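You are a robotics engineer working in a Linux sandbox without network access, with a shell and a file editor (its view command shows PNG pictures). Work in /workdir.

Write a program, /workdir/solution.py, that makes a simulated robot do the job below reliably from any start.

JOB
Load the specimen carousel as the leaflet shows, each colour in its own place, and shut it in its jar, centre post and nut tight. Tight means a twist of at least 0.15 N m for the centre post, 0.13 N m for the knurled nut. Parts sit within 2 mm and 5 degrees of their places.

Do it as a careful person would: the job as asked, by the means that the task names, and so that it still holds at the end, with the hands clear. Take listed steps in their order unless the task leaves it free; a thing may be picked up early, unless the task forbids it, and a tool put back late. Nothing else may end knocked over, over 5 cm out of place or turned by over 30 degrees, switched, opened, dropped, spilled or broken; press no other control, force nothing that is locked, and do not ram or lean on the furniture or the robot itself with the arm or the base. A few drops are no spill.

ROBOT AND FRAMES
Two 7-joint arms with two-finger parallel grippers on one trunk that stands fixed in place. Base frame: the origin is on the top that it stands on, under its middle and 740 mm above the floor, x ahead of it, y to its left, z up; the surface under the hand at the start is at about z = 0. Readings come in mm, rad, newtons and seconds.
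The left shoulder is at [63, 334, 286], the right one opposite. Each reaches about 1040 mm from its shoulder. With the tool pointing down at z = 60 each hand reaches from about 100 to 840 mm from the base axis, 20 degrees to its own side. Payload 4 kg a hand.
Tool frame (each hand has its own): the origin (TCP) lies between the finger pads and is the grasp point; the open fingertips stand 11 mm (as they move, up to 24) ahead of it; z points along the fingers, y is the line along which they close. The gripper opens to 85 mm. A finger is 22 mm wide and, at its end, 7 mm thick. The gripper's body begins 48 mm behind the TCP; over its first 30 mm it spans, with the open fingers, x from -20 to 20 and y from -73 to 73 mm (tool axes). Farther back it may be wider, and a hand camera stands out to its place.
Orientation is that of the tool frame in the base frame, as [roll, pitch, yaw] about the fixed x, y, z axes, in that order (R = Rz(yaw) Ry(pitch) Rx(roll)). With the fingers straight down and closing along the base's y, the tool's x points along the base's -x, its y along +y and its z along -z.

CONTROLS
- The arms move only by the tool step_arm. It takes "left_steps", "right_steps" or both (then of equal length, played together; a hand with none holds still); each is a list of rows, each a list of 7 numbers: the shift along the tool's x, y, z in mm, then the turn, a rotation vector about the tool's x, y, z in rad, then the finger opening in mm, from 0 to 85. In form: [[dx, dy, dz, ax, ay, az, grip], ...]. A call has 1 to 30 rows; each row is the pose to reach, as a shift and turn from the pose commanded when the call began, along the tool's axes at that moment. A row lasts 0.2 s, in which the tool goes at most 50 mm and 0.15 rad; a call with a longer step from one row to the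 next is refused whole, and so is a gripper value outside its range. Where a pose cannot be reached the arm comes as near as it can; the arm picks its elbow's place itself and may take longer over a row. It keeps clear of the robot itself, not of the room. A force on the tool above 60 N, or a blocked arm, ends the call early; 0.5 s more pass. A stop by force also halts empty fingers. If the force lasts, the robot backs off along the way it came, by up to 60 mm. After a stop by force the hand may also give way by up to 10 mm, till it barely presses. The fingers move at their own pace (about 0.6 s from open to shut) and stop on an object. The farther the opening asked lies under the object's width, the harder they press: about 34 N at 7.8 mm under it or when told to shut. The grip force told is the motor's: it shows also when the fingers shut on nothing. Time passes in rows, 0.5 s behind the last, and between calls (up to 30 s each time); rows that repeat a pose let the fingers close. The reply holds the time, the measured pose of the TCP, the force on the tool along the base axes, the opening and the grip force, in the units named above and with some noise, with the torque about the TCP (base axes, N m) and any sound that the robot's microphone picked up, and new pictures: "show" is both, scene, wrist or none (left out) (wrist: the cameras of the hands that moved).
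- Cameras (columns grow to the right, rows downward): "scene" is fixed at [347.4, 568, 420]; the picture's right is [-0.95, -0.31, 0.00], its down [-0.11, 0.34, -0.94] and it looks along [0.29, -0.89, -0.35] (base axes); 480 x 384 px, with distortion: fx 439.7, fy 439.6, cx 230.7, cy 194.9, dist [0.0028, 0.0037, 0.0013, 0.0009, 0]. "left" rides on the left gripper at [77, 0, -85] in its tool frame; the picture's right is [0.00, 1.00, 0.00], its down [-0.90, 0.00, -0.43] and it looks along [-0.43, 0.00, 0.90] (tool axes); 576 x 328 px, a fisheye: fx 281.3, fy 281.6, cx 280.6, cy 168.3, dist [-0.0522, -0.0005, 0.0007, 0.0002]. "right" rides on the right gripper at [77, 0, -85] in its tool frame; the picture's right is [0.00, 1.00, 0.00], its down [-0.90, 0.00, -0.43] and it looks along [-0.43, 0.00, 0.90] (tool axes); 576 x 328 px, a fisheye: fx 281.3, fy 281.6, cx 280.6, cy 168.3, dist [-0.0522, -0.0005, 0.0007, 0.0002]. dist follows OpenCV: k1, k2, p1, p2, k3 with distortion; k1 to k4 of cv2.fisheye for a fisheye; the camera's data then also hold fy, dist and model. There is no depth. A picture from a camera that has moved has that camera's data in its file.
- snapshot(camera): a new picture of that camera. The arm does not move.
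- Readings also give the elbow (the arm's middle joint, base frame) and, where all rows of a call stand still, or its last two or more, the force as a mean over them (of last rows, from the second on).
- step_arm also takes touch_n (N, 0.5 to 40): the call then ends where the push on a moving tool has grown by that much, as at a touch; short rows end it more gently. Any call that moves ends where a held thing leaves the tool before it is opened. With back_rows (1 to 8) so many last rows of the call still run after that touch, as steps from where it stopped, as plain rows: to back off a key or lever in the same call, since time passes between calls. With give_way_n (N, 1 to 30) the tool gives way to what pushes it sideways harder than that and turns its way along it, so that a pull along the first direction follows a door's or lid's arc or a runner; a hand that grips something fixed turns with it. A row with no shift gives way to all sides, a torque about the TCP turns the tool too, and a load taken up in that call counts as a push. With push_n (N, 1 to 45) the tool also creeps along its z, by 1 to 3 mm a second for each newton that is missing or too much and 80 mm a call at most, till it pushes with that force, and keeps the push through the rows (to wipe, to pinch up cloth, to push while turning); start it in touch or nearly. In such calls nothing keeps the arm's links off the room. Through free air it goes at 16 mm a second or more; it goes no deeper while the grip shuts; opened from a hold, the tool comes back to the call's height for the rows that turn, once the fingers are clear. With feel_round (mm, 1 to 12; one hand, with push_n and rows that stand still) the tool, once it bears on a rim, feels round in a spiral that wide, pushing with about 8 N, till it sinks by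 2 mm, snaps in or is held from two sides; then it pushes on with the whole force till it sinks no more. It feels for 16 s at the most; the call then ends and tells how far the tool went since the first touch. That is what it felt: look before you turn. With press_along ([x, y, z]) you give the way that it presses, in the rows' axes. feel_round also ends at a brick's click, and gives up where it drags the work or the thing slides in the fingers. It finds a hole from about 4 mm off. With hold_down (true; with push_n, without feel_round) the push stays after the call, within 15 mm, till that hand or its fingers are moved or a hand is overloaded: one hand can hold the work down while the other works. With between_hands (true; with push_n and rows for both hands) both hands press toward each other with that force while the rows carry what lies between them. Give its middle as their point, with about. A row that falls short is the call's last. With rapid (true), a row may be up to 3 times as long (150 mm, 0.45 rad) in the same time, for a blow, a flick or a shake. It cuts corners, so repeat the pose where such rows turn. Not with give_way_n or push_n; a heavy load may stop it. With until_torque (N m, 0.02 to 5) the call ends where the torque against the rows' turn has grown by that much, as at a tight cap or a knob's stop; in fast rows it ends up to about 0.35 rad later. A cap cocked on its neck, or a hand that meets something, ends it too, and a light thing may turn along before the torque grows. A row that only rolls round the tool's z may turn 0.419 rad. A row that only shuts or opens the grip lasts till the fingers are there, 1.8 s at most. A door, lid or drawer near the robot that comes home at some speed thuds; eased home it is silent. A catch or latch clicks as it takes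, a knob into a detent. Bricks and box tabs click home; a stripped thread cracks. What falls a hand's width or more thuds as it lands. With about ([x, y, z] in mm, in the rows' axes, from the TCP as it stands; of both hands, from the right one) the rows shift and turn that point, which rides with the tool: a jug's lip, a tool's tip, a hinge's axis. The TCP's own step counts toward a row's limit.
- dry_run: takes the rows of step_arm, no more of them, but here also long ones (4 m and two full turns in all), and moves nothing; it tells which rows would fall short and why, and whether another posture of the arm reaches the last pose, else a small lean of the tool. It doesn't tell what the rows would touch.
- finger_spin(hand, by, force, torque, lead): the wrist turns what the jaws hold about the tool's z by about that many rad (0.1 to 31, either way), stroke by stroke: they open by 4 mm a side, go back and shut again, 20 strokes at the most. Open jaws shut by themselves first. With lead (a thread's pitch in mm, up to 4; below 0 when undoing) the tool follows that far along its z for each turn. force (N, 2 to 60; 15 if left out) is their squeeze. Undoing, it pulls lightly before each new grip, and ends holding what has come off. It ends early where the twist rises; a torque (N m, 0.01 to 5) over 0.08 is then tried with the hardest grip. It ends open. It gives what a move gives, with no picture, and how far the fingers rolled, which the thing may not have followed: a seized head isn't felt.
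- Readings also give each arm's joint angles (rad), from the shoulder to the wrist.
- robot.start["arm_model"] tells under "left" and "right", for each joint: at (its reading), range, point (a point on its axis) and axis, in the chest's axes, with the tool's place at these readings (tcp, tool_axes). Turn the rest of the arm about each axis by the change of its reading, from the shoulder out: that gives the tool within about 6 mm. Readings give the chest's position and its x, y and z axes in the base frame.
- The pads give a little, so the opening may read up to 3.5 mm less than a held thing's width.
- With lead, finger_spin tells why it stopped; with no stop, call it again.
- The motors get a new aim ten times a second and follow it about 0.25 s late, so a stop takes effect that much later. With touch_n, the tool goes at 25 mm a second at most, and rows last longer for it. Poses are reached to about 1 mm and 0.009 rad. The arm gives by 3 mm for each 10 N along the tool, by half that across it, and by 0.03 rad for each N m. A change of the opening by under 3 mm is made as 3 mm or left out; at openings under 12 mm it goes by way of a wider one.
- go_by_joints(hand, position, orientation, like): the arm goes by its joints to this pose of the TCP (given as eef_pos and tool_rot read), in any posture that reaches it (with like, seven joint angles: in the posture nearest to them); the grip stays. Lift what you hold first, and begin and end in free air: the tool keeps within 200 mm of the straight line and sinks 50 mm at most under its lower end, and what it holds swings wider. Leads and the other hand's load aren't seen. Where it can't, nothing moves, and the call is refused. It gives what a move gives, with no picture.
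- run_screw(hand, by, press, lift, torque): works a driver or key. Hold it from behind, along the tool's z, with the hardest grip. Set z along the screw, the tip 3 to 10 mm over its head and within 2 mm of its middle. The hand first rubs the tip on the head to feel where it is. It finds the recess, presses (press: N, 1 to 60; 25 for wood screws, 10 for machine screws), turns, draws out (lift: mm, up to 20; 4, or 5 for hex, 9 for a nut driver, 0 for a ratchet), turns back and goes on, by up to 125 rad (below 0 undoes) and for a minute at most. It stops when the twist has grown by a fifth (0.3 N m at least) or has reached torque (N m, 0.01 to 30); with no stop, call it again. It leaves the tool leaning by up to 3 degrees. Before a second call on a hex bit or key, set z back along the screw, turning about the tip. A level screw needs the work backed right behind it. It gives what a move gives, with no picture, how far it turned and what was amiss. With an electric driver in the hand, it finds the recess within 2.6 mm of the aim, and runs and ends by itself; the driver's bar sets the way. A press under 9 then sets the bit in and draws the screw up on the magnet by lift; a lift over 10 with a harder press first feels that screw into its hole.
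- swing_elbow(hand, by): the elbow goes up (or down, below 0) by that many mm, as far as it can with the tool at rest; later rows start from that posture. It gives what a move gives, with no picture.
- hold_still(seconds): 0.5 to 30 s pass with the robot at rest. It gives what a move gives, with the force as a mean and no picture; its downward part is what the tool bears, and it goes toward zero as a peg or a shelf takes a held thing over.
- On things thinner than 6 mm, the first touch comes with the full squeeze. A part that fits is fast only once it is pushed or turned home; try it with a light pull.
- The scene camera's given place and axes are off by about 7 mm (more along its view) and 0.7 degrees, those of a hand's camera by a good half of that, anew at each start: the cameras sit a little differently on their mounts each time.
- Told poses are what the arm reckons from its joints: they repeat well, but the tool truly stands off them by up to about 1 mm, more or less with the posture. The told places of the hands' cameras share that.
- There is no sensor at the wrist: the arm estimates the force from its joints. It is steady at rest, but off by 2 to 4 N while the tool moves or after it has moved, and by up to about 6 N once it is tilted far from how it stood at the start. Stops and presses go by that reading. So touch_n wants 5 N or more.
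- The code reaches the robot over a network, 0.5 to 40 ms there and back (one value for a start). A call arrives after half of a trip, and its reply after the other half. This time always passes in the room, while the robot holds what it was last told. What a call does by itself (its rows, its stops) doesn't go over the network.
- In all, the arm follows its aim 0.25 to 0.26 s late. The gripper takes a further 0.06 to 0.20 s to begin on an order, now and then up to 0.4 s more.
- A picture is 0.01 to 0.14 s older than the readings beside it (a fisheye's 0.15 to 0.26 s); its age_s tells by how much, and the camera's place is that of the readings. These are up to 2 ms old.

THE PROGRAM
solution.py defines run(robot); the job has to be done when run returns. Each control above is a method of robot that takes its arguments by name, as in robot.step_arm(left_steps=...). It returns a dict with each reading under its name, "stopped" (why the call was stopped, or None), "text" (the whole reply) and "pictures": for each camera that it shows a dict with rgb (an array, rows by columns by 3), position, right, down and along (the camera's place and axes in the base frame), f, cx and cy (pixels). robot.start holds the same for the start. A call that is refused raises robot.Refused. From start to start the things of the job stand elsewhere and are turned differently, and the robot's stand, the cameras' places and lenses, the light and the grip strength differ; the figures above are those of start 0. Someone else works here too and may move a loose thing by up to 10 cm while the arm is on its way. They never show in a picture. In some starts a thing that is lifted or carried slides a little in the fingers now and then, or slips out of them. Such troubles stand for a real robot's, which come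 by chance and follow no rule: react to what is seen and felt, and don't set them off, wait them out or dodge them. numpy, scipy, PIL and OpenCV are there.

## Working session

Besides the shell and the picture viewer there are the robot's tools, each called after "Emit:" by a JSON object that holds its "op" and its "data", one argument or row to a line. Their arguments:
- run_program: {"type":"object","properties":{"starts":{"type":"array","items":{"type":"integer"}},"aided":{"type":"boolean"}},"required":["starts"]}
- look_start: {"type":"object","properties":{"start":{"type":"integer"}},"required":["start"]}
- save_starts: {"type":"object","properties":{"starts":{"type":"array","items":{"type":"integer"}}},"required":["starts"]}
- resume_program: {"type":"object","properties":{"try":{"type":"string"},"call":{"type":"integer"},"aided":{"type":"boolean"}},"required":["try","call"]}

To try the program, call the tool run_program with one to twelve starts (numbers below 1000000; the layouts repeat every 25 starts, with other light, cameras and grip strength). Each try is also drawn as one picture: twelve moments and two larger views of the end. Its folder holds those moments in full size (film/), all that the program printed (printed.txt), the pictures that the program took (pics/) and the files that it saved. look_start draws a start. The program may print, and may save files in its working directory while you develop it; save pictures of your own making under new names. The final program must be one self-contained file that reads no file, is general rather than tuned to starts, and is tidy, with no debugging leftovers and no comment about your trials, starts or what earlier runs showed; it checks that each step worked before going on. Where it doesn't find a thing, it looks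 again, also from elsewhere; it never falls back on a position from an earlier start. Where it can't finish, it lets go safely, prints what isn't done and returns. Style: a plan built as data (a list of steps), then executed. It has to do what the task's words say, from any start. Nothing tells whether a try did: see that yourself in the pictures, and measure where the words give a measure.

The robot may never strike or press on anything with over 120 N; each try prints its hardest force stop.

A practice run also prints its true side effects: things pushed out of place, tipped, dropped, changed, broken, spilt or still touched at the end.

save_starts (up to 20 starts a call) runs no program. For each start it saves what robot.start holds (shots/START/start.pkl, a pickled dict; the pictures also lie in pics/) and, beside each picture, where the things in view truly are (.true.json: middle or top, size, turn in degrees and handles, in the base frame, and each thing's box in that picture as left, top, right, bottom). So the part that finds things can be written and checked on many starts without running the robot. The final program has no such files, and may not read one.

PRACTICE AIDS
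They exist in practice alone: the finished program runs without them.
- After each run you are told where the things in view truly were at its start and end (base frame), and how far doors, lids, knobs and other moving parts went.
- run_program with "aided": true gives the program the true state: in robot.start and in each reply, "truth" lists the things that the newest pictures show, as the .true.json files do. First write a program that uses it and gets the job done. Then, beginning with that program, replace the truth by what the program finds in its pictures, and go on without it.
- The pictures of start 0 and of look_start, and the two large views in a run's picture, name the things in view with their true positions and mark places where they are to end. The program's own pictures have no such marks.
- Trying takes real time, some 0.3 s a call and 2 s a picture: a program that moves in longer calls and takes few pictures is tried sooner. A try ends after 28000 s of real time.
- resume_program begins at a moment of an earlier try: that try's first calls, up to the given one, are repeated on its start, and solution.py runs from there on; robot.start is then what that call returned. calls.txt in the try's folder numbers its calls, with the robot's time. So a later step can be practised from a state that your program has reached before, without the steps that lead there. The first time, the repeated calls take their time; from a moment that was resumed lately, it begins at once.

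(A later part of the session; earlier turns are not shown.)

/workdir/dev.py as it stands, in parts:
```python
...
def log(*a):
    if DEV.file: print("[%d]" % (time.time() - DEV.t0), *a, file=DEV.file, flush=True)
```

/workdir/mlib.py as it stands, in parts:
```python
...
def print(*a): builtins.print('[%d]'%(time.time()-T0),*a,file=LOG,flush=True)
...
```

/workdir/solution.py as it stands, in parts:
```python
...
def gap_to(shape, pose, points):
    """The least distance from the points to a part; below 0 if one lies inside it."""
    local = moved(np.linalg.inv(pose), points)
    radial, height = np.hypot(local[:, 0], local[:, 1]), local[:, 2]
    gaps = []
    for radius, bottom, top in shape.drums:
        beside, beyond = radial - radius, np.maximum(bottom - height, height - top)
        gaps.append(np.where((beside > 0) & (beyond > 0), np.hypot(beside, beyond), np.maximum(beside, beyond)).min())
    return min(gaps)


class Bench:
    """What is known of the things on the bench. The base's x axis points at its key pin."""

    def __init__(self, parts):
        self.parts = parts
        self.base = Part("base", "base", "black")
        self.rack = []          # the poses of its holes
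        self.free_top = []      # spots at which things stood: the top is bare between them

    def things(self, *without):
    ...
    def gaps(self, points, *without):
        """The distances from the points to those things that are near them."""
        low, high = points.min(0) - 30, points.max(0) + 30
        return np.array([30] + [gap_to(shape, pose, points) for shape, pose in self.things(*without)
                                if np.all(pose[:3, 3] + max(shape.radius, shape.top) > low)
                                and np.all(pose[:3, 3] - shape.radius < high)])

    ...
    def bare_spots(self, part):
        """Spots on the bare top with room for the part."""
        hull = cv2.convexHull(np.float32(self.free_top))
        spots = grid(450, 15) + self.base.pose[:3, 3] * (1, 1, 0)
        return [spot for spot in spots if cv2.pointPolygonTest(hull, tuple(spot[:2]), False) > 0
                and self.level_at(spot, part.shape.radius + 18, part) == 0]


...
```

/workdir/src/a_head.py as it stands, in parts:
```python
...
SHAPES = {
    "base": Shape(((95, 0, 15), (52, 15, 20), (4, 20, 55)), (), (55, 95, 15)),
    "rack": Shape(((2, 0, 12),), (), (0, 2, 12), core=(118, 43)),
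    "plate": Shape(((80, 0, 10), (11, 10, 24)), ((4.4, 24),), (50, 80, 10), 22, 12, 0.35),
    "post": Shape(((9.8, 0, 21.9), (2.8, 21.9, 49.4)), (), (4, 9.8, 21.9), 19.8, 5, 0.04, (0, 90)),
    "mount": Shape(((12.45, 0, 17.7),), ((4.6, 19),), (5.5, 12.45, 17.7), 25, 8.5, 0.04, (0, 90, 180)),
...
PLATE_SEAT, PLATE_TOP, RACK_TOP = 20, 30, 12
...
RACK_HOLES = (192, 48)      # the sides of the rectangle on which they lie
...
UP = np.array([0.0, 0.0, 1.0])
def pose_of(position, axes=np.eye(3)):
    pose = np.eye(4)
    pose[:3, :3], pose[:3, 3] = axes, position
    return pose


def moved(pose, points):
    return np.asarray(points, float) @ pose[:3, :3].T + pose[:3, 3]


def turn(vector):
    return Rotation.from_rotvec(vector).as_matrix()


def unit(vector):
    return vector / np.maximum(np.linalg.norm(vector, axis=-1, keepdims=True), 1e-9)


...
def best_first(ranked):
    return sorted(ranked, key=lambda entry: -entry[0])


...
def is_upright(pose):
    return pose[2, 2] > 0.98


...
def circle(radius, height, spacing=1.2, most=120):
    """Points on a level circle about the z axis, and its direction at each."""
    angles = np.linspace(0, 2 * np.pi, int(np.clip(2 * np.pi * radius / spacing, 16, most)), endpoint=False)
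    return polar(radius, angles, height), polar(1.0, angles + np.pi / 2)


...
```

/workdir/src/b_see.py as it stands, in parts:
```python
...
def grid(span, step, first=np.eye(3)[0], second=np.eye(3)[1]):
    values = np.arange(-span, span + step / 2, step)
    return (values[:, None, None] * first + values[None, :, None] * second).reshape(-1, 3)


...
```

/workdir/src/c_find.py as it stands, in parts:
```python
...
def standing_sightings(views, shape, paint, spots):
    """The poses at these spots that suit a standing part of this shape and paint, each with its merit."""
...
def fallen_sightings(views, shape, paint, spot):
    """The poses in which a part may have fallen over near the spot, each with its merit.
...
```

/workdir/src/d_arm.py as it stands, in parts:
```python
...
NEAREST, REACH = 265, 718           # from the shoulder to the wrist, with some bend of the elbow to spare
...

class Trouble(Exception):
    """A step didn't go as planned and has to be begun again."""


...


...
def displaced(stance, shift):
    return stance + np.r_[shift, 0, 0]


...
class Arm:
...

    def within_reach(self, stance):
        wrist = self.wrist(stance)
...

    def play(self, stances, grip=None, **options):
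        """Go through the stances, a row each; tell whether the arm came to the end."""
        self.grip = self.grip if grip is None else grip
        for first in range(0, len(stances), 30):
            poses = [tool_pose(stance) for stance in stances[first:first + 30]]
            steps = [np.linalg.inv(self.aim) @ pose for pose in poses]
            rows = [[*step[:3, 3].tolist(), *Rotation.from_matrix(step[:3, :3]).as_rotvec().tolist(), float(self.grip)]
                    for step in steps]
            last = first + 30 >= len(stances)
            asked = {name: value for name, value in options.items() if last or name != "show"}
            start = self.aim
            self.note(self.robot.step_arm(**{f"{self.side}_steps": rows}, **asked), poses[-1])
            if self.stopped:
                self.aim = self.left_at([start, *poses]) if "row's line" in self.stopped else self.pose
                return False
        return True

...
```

```bash
cd /workdir; cat > src/e_bench.py <<'EOF'


# ---------------------------------------------------------------- what stands on the bench

LEAFLET_SIDE = -290     # to the right of this y, the leaflet stands somewhere beyond the parts


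@dataclass(eq=False)
class Part:
    name: str
    kind: str
    paint: str
    seat: np.ndarray = None         # where it belongs, in the frame of the carousel's base
    seated: bool = False
    pose: np.ndarray = None         # None while it isn't known
    last_seen: np.ndarray = None
    misses: list = field(default_factory=list)      # the stances at which the fingers failed to get it

    @property
    def shape(self):
        return SHAPES[self.kind]

    @property
    def racked(self):
        return self.kind == "stub" and self.pose is not None and is_upright(self.pose) and self.pose[2, 3] == RACK_TOP

    def lose(self):
        if self.pose is not None:
            self.last_seen = self.pose[:3, 3]
        self.pose = None


def gap_to(shape, pose, points):
    """The least distance from the points to a part; below 0 if one lies inside it."""
    local = moved(np.linalg.inv(pose), points)
    radial, height = shape.radial(local), local[:, 2]
    gaps = []
    for radius, bottom, top in shape.drums:
        beside, beyond = radial - radius, np.maximum(bottom - height, height - top)
        gaps.append(np.where((beside > 0) & (beyond > 0), np.hypot(beside, beyond), np.maximum(beside, beyond)).min())
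    return min(gaps)


class Bench:
    """What is known of the things on the bench. The base's x axis points at its key pin."""

    def __init__(self, parts):
        self.parts = parts
        self.base, self.rack = Part("base", "base", "black"), Part("rack", "rack", "black")
        self.ground = None      # the hull round the places at which things stood: the top is flat within it

    def things(self, *without):
        return [(part.shape, part.pose) for part in (self.base, self.rack, *self.parts)
                if part.pose is not None and part not in without]

    def of_kind(self, kind):
        return [part for part in self.parts if part.kind == kind]

    def place_of(self, part):
        return self.base.pose @ part.seat

    def put_base(self, pose):
        self.base.pose = pose
        for part in self.parts:
            if part.seated:
                part.pose = self.place_of(part)

    def note_ground(self):
        prints = [moved(pose, circle(shape.drums[0][0], 0, 20)[0])[:, :2] for shape, pose in self.things() if is_upright(pose)]
        known = [self.ground.points[self.ground.vertices]] if self.ground else []
        self.ground = ConvexHull(np.concatenate(prints + known))

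    def outside(self, points):
        return (points[:, :2] @ self.ground.equations[:, :2].T + self.ground.equations[:, 2]).max(1)

    def trespass(self, points):
        """How far the points stray toward the leaflet, which leans away from the parts."""
        points = points[points[:, 1] < LEAFLET_SIDE]
        return (self.outside(points) - 50 - 0.4 * points[:, 2]).max(initial=0) if self.ground else 0

    def gaps(self, points, *without):
        """The distances from the points to those things that are near them."""
        low, high = points.min(0) - 30, points.max(0) + 30
        return np.array([30] + [gap_to(shape, pose, points) for shape, pose in self.things(*without)
                                if np.all(pose[:3, 3] + max(shape.radius, shape.top) > low)
                                and np.all(pose[:3, 3] - shape.radius < high)])

    def level_at(self, points, margin, *without):
        """For each point, the height of the highest face within margin of its plumb line."""
        levels = np.zeros(len(points))
        for shape, pose in self.things(*without):
            radial = shape.radial(moved(np.linalg.inv(pose), points))
            for radius, _, top in shape.drums if is_upright(pose) else ():
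                levels = np.maximum(levels, (radial < radius + margin) * (pose[2, 3] + top))
        return levels

    def may_rest(self, part, spots, standing):
        """Those of the spots that lie on a free face. A stub stands only in a hole."""
        levels = self.level_at(np.reshape(spots, (-1, 3)), 4, part)
        lowest = RACK_TOP if standing and part.kind == "stub" else 0
        return [spot for spot, level in zip(spots, levels) if abs(max(level, lowest) - spot[2]) < 2]

    def likely_spots(self, part, views, centre, span, standing):
        """Where within span of centre, and on its level, a part of this kind may be; the likeliest first."""
        finder = standing_candidates if standing else fallen_candidates
        ranked = [entry for level in centre[2:] for entry in finder(views, part.shape, np.r_[centre[:2], level], span)]
        return self.may_rest(part, [spot for _, spot in best_first(ranked)], standing)[:200 if standing else 12]

    def spot(self, parts, views, centre, span):
        """Look in the pictures for these parts, all of one kind and upright on the level of centre."""
        for part in parts:
            part.lose()
        spots = self.likely_spots(parts[0], views, centre, span, True)
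        found = [(merit, paint, pose) for paint in {part.paint for part in parts}
                 for merit, pose in standing_sightings(views, parts[0].shape, paint, spots)]
        for merit, paint, pose in best_first(found):
            part = next((part for part in parts if part.paint == paint and part.pose is None), None)
            if part and merit > (0.5 if part.kind == "stub" else 0.65) and self.may_rest(part, [pose[:3, 3]], True):
                part.pose = pose
                log("spot", part.name, "%.2f" % merit, pose[:3, 3].round())  # dev

    def spot_all(self, views, centre):
        for kind in ("plate", "lid", "mount", "collar", "nut", "post"):
            self.spot(self.of_kind(kind), views, np.r_[centre[:2], 0], 450)
        stubs = self.of_kind("stub")
        self.spot(stubs, views, np.r_[centre[:2], RACK_TOP], 450)
        places = [stub.pose[:3, 3] for stub in stubs if stub.racked]
        if places:
            self.spot(stubs, views, np.median(places, axis=0), 135)

    def put_rack(self):
        """Tell from the stubs in it where the rack stands."""
        places = np.float32([part.pose[:2, 3] for part in self.parts if part.racked]).reshape(-1, 2)
        middle, sides, degrees = cv2.minAreaRect(places)
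        log("rack", middle, sides, degrees)  # dev
        if np.abs(np.sort(sides)[::-1] - RACK_HOLES).max() > 10:
            raise Trouble("the stubs that were found don't stand as the rack's holes do")
        self.rack.pose = pose_of([*middle, 0], turn(np.radians(degrees + 90 * (sides[1] > sides[0])) * UP))

    def follow_rack(self, views):
        """Find the stubs that are left in the rack anew, and move the rack with them."""
        stubs = [part for part in self.parts if part.racked]
        self.spot(stubs, views, self.rack.pose[:3, 3] + RACK_TOP * UP, 220)
        pairs = np.array([(stub.last_seen, stub.pose[:3, 3]) for stub in stubs if stub.racked])
        if len(pairs):
            before, after = pairs.mean(0)
            angle = np.angle(np.vdot(*((pairs - pairs.mean(0)) @ (1, 1j, 0)).T))
            self.rack.pose = pose_of(after, turn(angle * UP)) @ pose_of(-before) @ self.rack.pose

    def sightings(self, part, views, centre, span):
        """The poses, standing or fallen, in which the part seems to show within span of centre; the best first."""
        levels = {round(pose[2, 3] + top) for shape, pose in self.things() for radius, _, top in shape.drums if radius > 50}
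        where = np.r_[centre[:2], sorted(levels | {0, RACK_TOP})]
        spots = [self.place_of(part)[:3, 3], *self.likely_spots(part, views, where, span, True)]
        found = standing_sightings(views, part.shape, part.paint, spots)
        for spot in self.likely_spots(part, views, where, span, False) if any(part.shape.rests) else ():
            found += fallen_sightings(views, part.shape, part.paint, spot) if self.trespass(spot[None]) < 40 else []
        return best_first(found)

    def bare_spots(self, part):
        """Spots on the bare top with room for the part."""
        spots = np.concatenate([grid(450, 30) + self.base.pose[:3, 3], [part.pose[:3, 3]]]) * (1, 1, 0)
        return spots[(self.outside(spots) < 10 - part.shape.radius) & (self.level_at(spots, part.shape.radius + 18, part) == 0)]
EOF
python3 - <<'EOF'
import re
s=open('/workdir/src/d_arm.py').read()
old=s[s.index("    def within_reach(self, stance):"):s.index("    def play(self")]
new='''    def within_reach(self, stance):
        wrist = self.wrist(stance)
        out, limits = np.hypot(*wrist[:2]), np.sqrt(np.maximum(np.square([NEAREST, REACH]) - wrist[2] ** 2, 0))
        return displaced(stance, (np.clip(out, *limits) - out) * unit(np.r_[wrist[:2], 0]))

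'''
s=s.replace(old,new)
s=s.replace('''class Trouble(Exception):
    """A step didn't go as planned and has to be begun again."""
''','''class Trouble(Exception):
    """A step didn't go as planned and has to be begun again."""


class DeadEnd(Exception):
    """The job can't be finished."""
''')
open('/workdir/src/d_arm.py','w').write(s)
EOF
```

```text
(no output)
```

```bash
cd /workdir; python3 - <<'EOF'
import glob,re,numpy as np,collections
D=collections.defaultdict(list)
for f in glob.glob('runs/01[012]_*/log.txt'):
    for l in open(f):
        m=re.match(r"\[\d+\] hold (.*?) \[(.*?)\] shift \[(.*?)\] (\S+) free \[(.*?)\] \[(.*?)\] (\S+)",l)
        if m:
            v=lambda s:list(map(float,s.split()))
            D[m[1].split()[-1]].append((f[5:17],m[1],*v(m[3]),float(m[4]),*v(m[5]),*v(m[6]),float(m[7])))
np.set_printoptions(precision=2,suppress=True,linewidth=200)
for k,r in D.items():
    A=np.array([x[2:] for x in r]); print(k,len(r),'dx mean/sd/min/max',A[:,0].mean().round(2),A[:,0].std().round(2),A[:,0].min(),A[:,0].max(),'dy sd',A[:,1].std().round(2),'share',np.percentile(A[:,3],[0,5,50]),'free dz',A[:,6].mean().round(2),A[:,6].std().round(2),'ry',A[:,8].std().round(2),'gain',np.percentile(A[:,10]-A[:,3],[50,95,100]))
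    for x in r:
        if abs(x[2])>1.2 or x[5]<.45 or x[12]-x[5]>.12: print('   ',x)
EOF
grep -h "measure" runs/011_*/log.txt | awk '{s=$(NF-2); p=$NF; if (s<0.55||p<0.5) print}' | cut -c1-120 | head -30
```

```text
plate 45 dx mean/sd/min/max 0.07 0.38 -0.55 2.12 dy sd 0.24 share [0.38 0.48 0.86] free dz 0.11 0.37 ry 0.43 gain [0.02 0.39 0.53]
    ('011_start0/l', 'plate', 0.07, -0.57, 0.0, 0.64, 0.13, -0.33, -0.24, 0.6, 1.45, 0.0, 0.84)
    ('011_start305', 'plate', 0.07, 0.09, -0.0, 0.76, 0.08, 0.1, 0.42, -0.29, 0.26, -0.0, 0.91)
    ('011_start305', 'plate', -0.43, -0.58, 0.0, 0.38, -0.55, -0.08, 1.09, -0.43, -2.05, -0.0, 0.89)
    ('011_start305', 'plate', -0.14, -0.01, -0.0, 0.45, -0.03, -0.08, 1.12, -0.22, 0.14, -0.0, 0.87)
    ('011_start305', 'plate', 0.42, -0.08, 0.0, 0.38, 0.52, -0.16, 1.23, -0.15, -0.15, -0.0, 0.91)
    ('011_start305', 'plate', 2.12, -0.11, 0.0, 0.6, 2.08, -0.12, 0.66, 0.29, -0.35, -0.0, 0.85)
post 14 dx mean/sd/min/max -0.03 0.43 -0.55 0.97 dy sd 0.28 share [0.65 0.66 0.71] free dz 1.59 0.35 ry 0.3 gain [0.11 0.2  0.22]
    ('010_start217', 'centre post', -0.55, 0.08, -0.0, 0.72, -1.67, -0.12, 1.42, 0.33, -0.3, 0.0, 0.88)
    ('010_start214', 'centre post', 0.46, 0.12, -0.0, 0.69, -0.73, -0.09, 1.8, 0.26, -0.02, -0.0, 0.87)
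    ('011_start307', 'centre post', 0.97, 0.53, 0.0, 0.71, -0.55, 0.28, 2.13, 0.32, -0.11, 0.0, 0.93)
    ('011_start303', 'centre post', 0.15, -0.08, -0.0, 0.7, -0.95, -0.12, 1.96, -0.04, 0.44, -0.0, 0.83)
    ('011_start308', 'centre post', 0.46, 0.33, -0.0, 0.65, -0.87, 0.06, 2.01, 0.38, 0.48, 0.0, 0.84)
mount 66 dx mean/sd/min/max 0.03 0.44 -0.95 1.31 dy sd 0.21 share [0.63 0.66 0.89] free dz 1.16 0.72 ry 0.51 gain [0.03 0.23 0.27]
    ('010_start222', 'black mount', 1.31, -0.16, 0.0, 0.68, -0.8, -0.19, 2.42, -0.24, -1.07, 0.0, 0.91)
    ('010_start222', 'black mount', -0.02, -0.14, -0.0, 0.67, -2.06, -0.16, 2.35, -0.09, -0.85, -0.0, 0.87)
    ('010_start222', 'black mount', -0.33, -0.14, -0.0, 0.64, -2.45, -0.17, 2.44, -0.08, -0.89, -0.0, 0.88)
    ('010_start222', 'black mount', -0.34, -0.15, 0.0, 0.65, -2.11, -0.11, 2.01, -0.27, -0.86, -0.0, 0.88)
    ('010_start215', 'black mount', -0.21, -0.17, -0.0, 0.79, -1.64, -0.16, 1.31, 0.05, -1.13, -0.0, 0.95)
    ('010_start215', 'black mount', -0.61, -0.24, -0.0, 0.65, -3.0, -0.15, 2.45, -0.03, -1.01, 0.0, 0.9)
    ('010_start215', 'black mount', -0.1, -0.24, 0.0, 0.7, -2.17, -0.14, 2.03, -0.15, -1.1, 0.0, 0.92)
    ('010_start215', 'black mount', 0.29, -0.2, 0.0, 0.63, -2.09, -0.14, 2.45, -0.03, -1.05, -0.0, 0.9)
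    ('010_start215', 'black mount', 0.53, -0.22, 0.0, 0.68, -1.76, -0.2, 2.35, -0.03, -1.08, -0.0, 0.89)
    ('010_start224', 'black mount', 0.02, 0.04, 0.0, 0.79, -1.5, -0.07, 1.5, 0.07, -0.98, 0.0, 0.92)
    ('010_start224', 'black mount', 0.35, -0.12, -0.0, 0.73, -1.54, -0.16, 1.98, -0.0, -0.86, 0.0, 0.91)
    ('010_start224', 'black mount', -0.32, -0.01, 0.0, 0.75, -1.83, -0.06, 1.57, 0.03, -0.71, -0.0, 0.9)
    ('010_start224', 'black mount', 0.06, -0.04, 0.0, 0.75, -1.9, -0.12, 2.07, -0.05, -0.85, -0.0, 0.95)
    ('011_start309', 'black mount', 0.16, 0.23, 0.0, 0.74, -1.44, 0.12, 1.73, 0.2, -1.03, 0.0, 0.9)
    ('011_start309', 'green mount', 0.14, 0.24, -0.0, 0.78, -1.56, 0.18, 1.83, 0.11, -1.11, 0.0, 0.94)
    ('010_start221', 'black mount', -0.95, 0.06, 0.0, 0.82, -2.38, -0.08, 1.58, 0.3, -0.81, -0.0, 0.97)
    ('010_start221', 'black mount', 0.49, 0.02, 0.0, 0.8, -1.09, -0.06, 1.93, 0.2, -0.68, -0.0, 0.94)
    ('010_start221', 'black mount', 0.24, 0.07, -0.0, 0.8, -1.21, 0.04, 1.64, -0.03, -0.87, -0.0, 0.94)
    ('010_start216', 'black mount', 0.57, -0.03, -0.0, 0.72, -1.04, -0.02, 1.9, 0.13, -0.57, -0.0, 0.88)
    ('011_start303', 'black mount', -0.06, -0.17, 0.0, 0.74, -1.46, -0.22, 1.55, -0.03, -1.05, 0.0, 0.88)
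    ('011_start303', 'green mount', 0.38, -0.19, -0.0, 0.84, -1.11, -0.2, 1.62, -0.07, -1.15, -0.0, 0.98)
    ('011_start308', 'black mount', 0.3, 0.32, 0.0, 0.7, -1.17, 0.18, 2.19, 0.12, 0.65, 0.0, 0.87)
collar 37 dx mean/sd/min/max 0.13 0.73 -1.21 2.7 dy sd 0.27 share [0.72 0.73 0.86] free dz -0.16 0.95 ry 1.62 gain [0.03 0.16 0.24]
    ('011_start306', "black mount's collar", 0.57, -0.48, 0.0, 0.81, -1.32, -0.45, 1.16, -0.2, -4.71, 0.0, 0.95)
    ('011_start306', "green mount's collar", 1.7, -0.39, 0.0, 0.87, 1.19, -0.42, 0.63, 0.21, -0.14, 0.0, 0.86)
    ('011_start220', "green mount's collar", -1.21, -0.4, -0.0, 0.89, -1.0, -0.35, 0.03, -0.2, 1.35, -0.0, 0.88)
    ('011_start307', "black mount's collar", 1.4, 0.34, -0.0, 0.73, -0.05, 0.46, 2.0, 0.22, -0.07, -0.0, 0.97)
    ('011_start307', "green mount's collar", -0.33, 0.15, 0.0, 0.76, -2.6, 0.32, 1.57, 0.11, -5.63, 0.0, 0.93)
    ('011_start303', "green mount's collar", 2.7, -0.27, 0.0, 0.83, 1.06, -0.22, 2.12, -0.21, -1.3, 0.0, 0.99)
stub 98 dx mean/sd/min/max 0.35 0.87 -1.11 2.11 dy sd 0.23 share [0.42 0.49 0.65] free dz 1.49 0.37 ry 2.49 gain [0.1  0.2  0.25]
    ('011_start306', 'yellow stub', 2.11, -0.2, 0.0, 0.56, 0.77, -0.3, 1.63, -0.39, -0.69, -0.0, 0.62)
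    ('011_start306', 'black stub', 0.05, -0.17, 0.0, 0.55, -0.53, -0.41, 1.06, -0.25, 3.22, 0.0, 0.68)
    ('011_start306', 'blue stub', -0.99, -0.44, 0.0, 0.62, -1.54, -0.4, 1.51, -0.35, 3.58, 0.0, 0.77)
    ('011_start326', 'yellow stub', 1.42, 0.1, -0.0, 0.61, 0.46, 0.02, 2.15, 0.17, 2.58, -0.0, 0.75)
    ('011_start326', 'orange stub', 1.27, 0.15, 0.0, 0.67, 0.13, -0.0, 1.41, -0.16, -2.91, -0.0, 0.75)
    ('011_start326', 'blue stub', 0.25, -0.05, 0.0, 0.68, -0.74, -0.02, 1.63, -0.01, 2.2, -0.0, 0.81)
    ('011_start326', 'white stub', 1.28, 0.03, -0.0, 0.74, 0.17, 0.06, 0.71, -0.05, -3.67, 0.0, 0.79)
    ('011_start326', 'teal stub', 1.95, 0.02, -0.0, 0.68, 0.24, -0.05, 1.72, 0.03, -3.19, -0.0, 0.78)
    ('011_start326', 'green stub', -0.49, -0.07, -0.0, 0.51, -1.39, -0.08, 2.12, -0.02, 2.81, 0.0, 0.71)
    ('011_start220', 'orange stub', 1.61, -0.27, 0.0, 0.68, 0.4, -0.22, 1.07, -0.11, -3.26, 0.0, 0.77)
    ('011_start220', 'teal stub', -0.34, -0.3, 0.0, 0.56, -1.0, -0.3, 1.61, -0.13, 2.41, 0.0, 0.76)
    ('011_start302', 'orange stub', 1.94, 0.15, -0.0, 0.7, 0.52, 0.16, 1.36, 0.15, -3.21, 0.0, 0.79)
    ('011_start302', 'teal stub', -0.02, 0.04, 0.0, 0.61, -0.79, 0.04, 1.79, -0.05, 2.07, 0.0, 0.76)
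    ('011_start301', 'yellow stub', 2.09, -0.12, 0.0, 0.72, 0.89, -0.19, 1.69, -0.04, -0.03, 0.0, 0.64)
    ('011_start301', 'black stub', 2.02, -0.28, 0.0, 0.61, 0.82, -0.28, 1.26, -0.08, -2.33, 0.0, 0.71)
    ('011_start301', 'red stub', 0.57, -0.45, 0.0, 0.62, -0.05, -0.47, 1.58, -0.35, 2.72, -0.0, 0.77)
    ('011_start301', 'teal stub', 0.43, -0.43, 0.0, 0.57, -0.27, -0.44, 2.06, -0.44, 3.15, 0.0, 0.8)
    ('011_start301', 'pink stub', -0.32, -0.38, -0.0, 0.63, -0.96, -0.35, 1.89, -0.15, 3.29, -0.0, 0.85)
    ('011_start301', 'green stub', -0.73, -0.51, 0.0, 0.64, -1.38, -0.4, 1.73, -0.41, 2.94, -0.0, 0.79)
    ('011_start301', 'purple stub', -0.0, -0.37, 0.0, 0.61, -0.82, -0.39, 2.04, -0.39, 2.81, 0.0, 0.8)
    ('010_start218', 'yellow stub', 0.01, 0.14, -0.0, 0.68, -1.4, 0.13, 1.26, 0.19, -2.69, 0.0, 0.81)
    ('010_start218', 'yellow stub', -0.36, 0.19, 0.0, 0.67, -0.85, 0.1, 1.52, -0.13, 3.1, -0.0, 0.81)
    ('011_start309', 'yellow stub', 1.56, -0.1, 0.0, 0.62, 0.32, 0.11, 1.79, -0.26, 0.23, -0.0, 0.65)
    ('011_start309', 'black stub', 1.32, 0.04, 0.0, 0.56, 0.26, 0.15, 1.8, 0.11, 0.91, 0.0, 0.57)
    ('011_start309', 'orange stub', 2.11, 0.31, 0.0, 0.6, 0.55, 0.29, 1.69, 0.18, -2.09, 0.0, 0.59)
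    ('011_start309', 'blue stub', 1.07, -0.01, 0.0, 0.42, -0.63, 0.24, 1.76, 0.06, -2.59, 0.0, 0.6)
    ('011_start309', 'white stub', -0.1, 0.36, 0.0, 0.5, -0.68, 0.29, 1.69, 0.13, 3.9, 0.0, 0.75)
    ('011_start309', 'red stub', 1.71, -0.11, 0.0, 0.55, 0.59, 0.05, 2.05, -0.13, 4.03, -0.0, 0.64)
    ('011_start309', 'pink stub', -0.53, -0.05, -0.0, 0.58, -0.96, 0.02, 1.32, -0.06, 3.73, -0.0, 0.73)
    ('011_start309', 'green stub', -0.57, 0.13, -0.0, 0.54, -1.25, 0.23, 1.95, 0.12, 3.79, -0.0, 0.68)
    ('011_start309', 'green stub', -0.05, 0.07, 0.0, 0.59, -0.73, 0.18, 1.83, 0.02, 3.27, -0.0, 0.74)
    ('011_start307', 'orange stub', 0.92, -0.05, -0.0, 0.63, -0.13, 0.22, 1.53, 0.19, 1.69, 0.0, 0.8)
    ('011_start307', 'blue stub', -0.5, -0.08, 0.0, 0.69, -1.22, 0.11, 1.16, -0.19, 1.3, 0.0, 0.81)
    ('011_start307', 'red stub', 0.21, -0.16, 0.0, 0.57, -0.46, 0.19, 1.39, 0.18, 3.48, -0.0, 0.75)
    ('011_start307', 'teal stub', -0.56, 0.21, -0.0, 0.74, -1.04, 0.22, 1.41, 0.04, 2.35, 0.0, 0.89)
    ('011_start307', 'green stub', -1.02, 0.15, 0.0, 0.7, -1.27, 0.24, 1.29, 0.22, 3.7, -0.0, 0.86)
    ('011_start307', 'purple stub', 0.41, 0.17, 0.0, 0.65, -0.38, 0.24, 1.84, 0.14, 1.94, -0.0, 0.81)
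    ('011_start303', 'yellow stub', 1.5, -0.15, -0.0, 0.63, 0.07, 0.03, 1.67, -0.13, -1.57, 0.0, 0.69)
    ('011_start303', 'black stub', -0.33, -0.28, 0.0, 0.49, -0.89, -0.25, 1.76, -0.24, 3.48, 0.0, 0.63)
    ('011_start303', 'orange stub', 2.0, 0.05, -0.0, 0.71, 0.96, -0.01, 1.79, -0.04, 2.08, -0.0, 0.74)
    ('011_start308', 'yellow stub', 0.51, 0.21, -0.0, 0.65, -1.02, 0.14, 1.59, -0.18, -2.92, 0.0, 0.79)
    ('011_start308', 'orange stub', 1.07, 0.27, 0.0, 0.5, -0.66, 0.16, 1.79, -0.01, -1.72, -0.0, 0.64)
    ('011_start308', 'blue stub', -1.11, 0.28, -0.0, 0.52, -1.76, 0.13, 1.4, 0.14, 3.37, -0.0, 0.68)
    ('010_start223', 'yellow stub', 1.24, -0.11, 0.0, 0.53, 0.62, -0.07, 2.2, 0.01, 3.86, -0.0, 0.69)
    ('010_start223', 'yellow stub', -0.29, -0.12, -0.0, 0.48, -1.15, -0.24, 2.05, -0.36, 3.26, -0.0, 0.7)
    ('010_start223', 'yellow stub', -0.19, -0.35, 0.0, 0.47, -1.54, -0.33, 2.5, -0.3, 1.19, -0.0, 0.67)
    ('010_start223', 'yellow stub', -0.25, -0.16, 0.0, 0.52, -1.11, -0.29, 2.2, -0.17, 3.74, -0.0, 0.7)
    ('010_start223', 'yellow stub', -0.52, -0.23, 0.0, 0.53, -1.36, -0.24, 2.25, -0.07, 3.59, 0.0, 0.76)
    ('011_start304', 'yellow stub', 1.48, -0.01, -0.0, 0.64, 0.71, 0.14, 1.72, -0.32, 2.11, -0.0, 0.68)
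    ('011_start304', 'black stub', 0.61, -0.11, 0.0, 0.48, -1.11, 0.21, 1.63, 0.06, -2.15, -0.0, 0.61)
    ('011_start304', 'blue stub', 1.6, 0.12, 0.0, 0.61, 0.36, 0.17, 1.14, -0.13, -3.1, -0.0, 0.68)
    ('011_start304', 'red stub', 1.45, 0.47, -0.0, 0.74, 0.21, 0.19, 1.75, 0.13, 1.29, -0.0, 0.72)
    ('011_start304', 'teal stub', 0.07, 0.33, -0.0, 0.6, -1.73, 0.26, 1.65, 0.04, -3.61, -0.0, 0.75)
    ('011_start304', 'pink stub', 1.69, 0.48, -0.0, 0.77, 0.25, 0.26, 1.78, 0.46, -2.37, -0.0, 0.86)
    ('011_start304', 'green stub', -0.46, -0.15, -0.0, 0.61, -1.82, 0.18, 1.45, 0.09, -3.25, -0.0, 0.79)
lid 28 dx mean/sd/min/max -0.41 0.35 -1.27 0.27 dy sd 0.24 share [0.52 0.56 0.67] free dz -0.16 0.43 ry 0.3 gain [0.03 0.13 0.23]
    ('010_start217', 'lid', -1.27, -0.49, 0.0, 0.74, -1.44, -0.46, -0.13, -0.1, -0.25, -0.0, 0.77)
    ('011_start307', 'lid', -0.64, -0.24, 0.0, 0.52, -1.17, 0.27, 0.92, -0.18, -0.33, 0.0, 0.75)
    ('010_start219', 'lid', -0.1, -0.07, -0.0, 0.57, -0.55, -0.15, -0.54, 0.1, -0.47, 0.0, 0.7)
nut 6 dx mean/sd/min/max 0.09 0.4 -0.28 0.91 dy sd 0.14 share [0.64 0.65 0.72] free dz -0.83 0.31 ry 0.36 gain [0.18 0.31 0.32]
    ('011_start220', 'knurled nut', -0.08, -0.18, 0.0, 0.72, 0.25, -0.32, -0.9, -0.24, -1.7, -0.0, 0.94)
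    ('011_start302', 'knurled nut', 0.91, 0.13, -0.0, 0.72, 1.31, 0.07, -1.0, 0.08, -2.08, -0.0, 0.87)
    ('011_start307', 'knurled nut', -0.03, 0.23, 0.0, 0.75, 0.23, 0.24, -0.65, 0.05, -1.76, 0.0, 0.9)
    ('011_start307', 'knurled nut', -0.28, -0.01, -0.0, 0.68, 0.03, 0.04, -0.94, -0.04, -2.42, -0.0, 0.95)
    ('011_start307', 'knurled nut', -0.19, 0.07, -0.0, 0.64, 0.25, 0.05, -1.24, 0.01, -2.4, -0.0, 0.96)
[1722] measure yellow stub shift [-2.16  0.1   0.  ] share 0.54 paint 1.00
[1900] measure orange stub shift [-1.33 -1.81  0.  ] share 0.51 paint 1.00
[5596] measure knurled nut shift [0.31 0.84 0.  ] share 0.51 paint 1.00
[241] measure yellow stub shift [-1.42 -2.13  0.  ] share 0.54 paint 1.00
[425] measure blue stub shift [-0.97 -1.46  0.  ] share 0.52 paint 1.00
[484] measure white stub shift [-0.78 -1.26  0.  ] share 0.50 paint 1.00
[661] measure pink stub shift [-1.   -2.99  0.  ] share 0.50 paint 1.00
[1907] measure white stub shift [-0.01 -0.45  0.  ] share 0.48 paint 1.00
[1600] measure yellow stub shift [-1.06 -1.55  0.  ] share 0.49 paint 1.00
[1987] measure white stub shift [ 2.89 -6.07  0.  ] share 0.20 paint 0.01
[2053] measure white stub shift [-5.77 -2.73  0.  ] share 0.30 paint 0.21
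[515] measure white stub shift [-1.5  -1.43  0.  ] share 0.48 paint 1.00
[4662] measure knurled nut shift [0.06 0.42 0.  ] share 0.53 paint 1.00
[1044] measure red mount shift [1.06 5.37 0.  ] share 0.13 paint 1.00
[975] measure red mount shift [-0.98  3.03  0.  ] share 0.01 paint 0.00
[1638] measure yellow stub shift [-1.13 -1.29  0.  ] share 0.51 paint 1.00
[1715] measure black stub shift [-0.6  -2.62  0.  ] share 0.53 paint 1.00
[1883] measure blue stub shift [-1.64 -1.06  0.  ] share 0.53 paint 1.00
[1969] measure white stub shift [-0.66 -0.81  0.  ] share 0.47 paint 1.00
```

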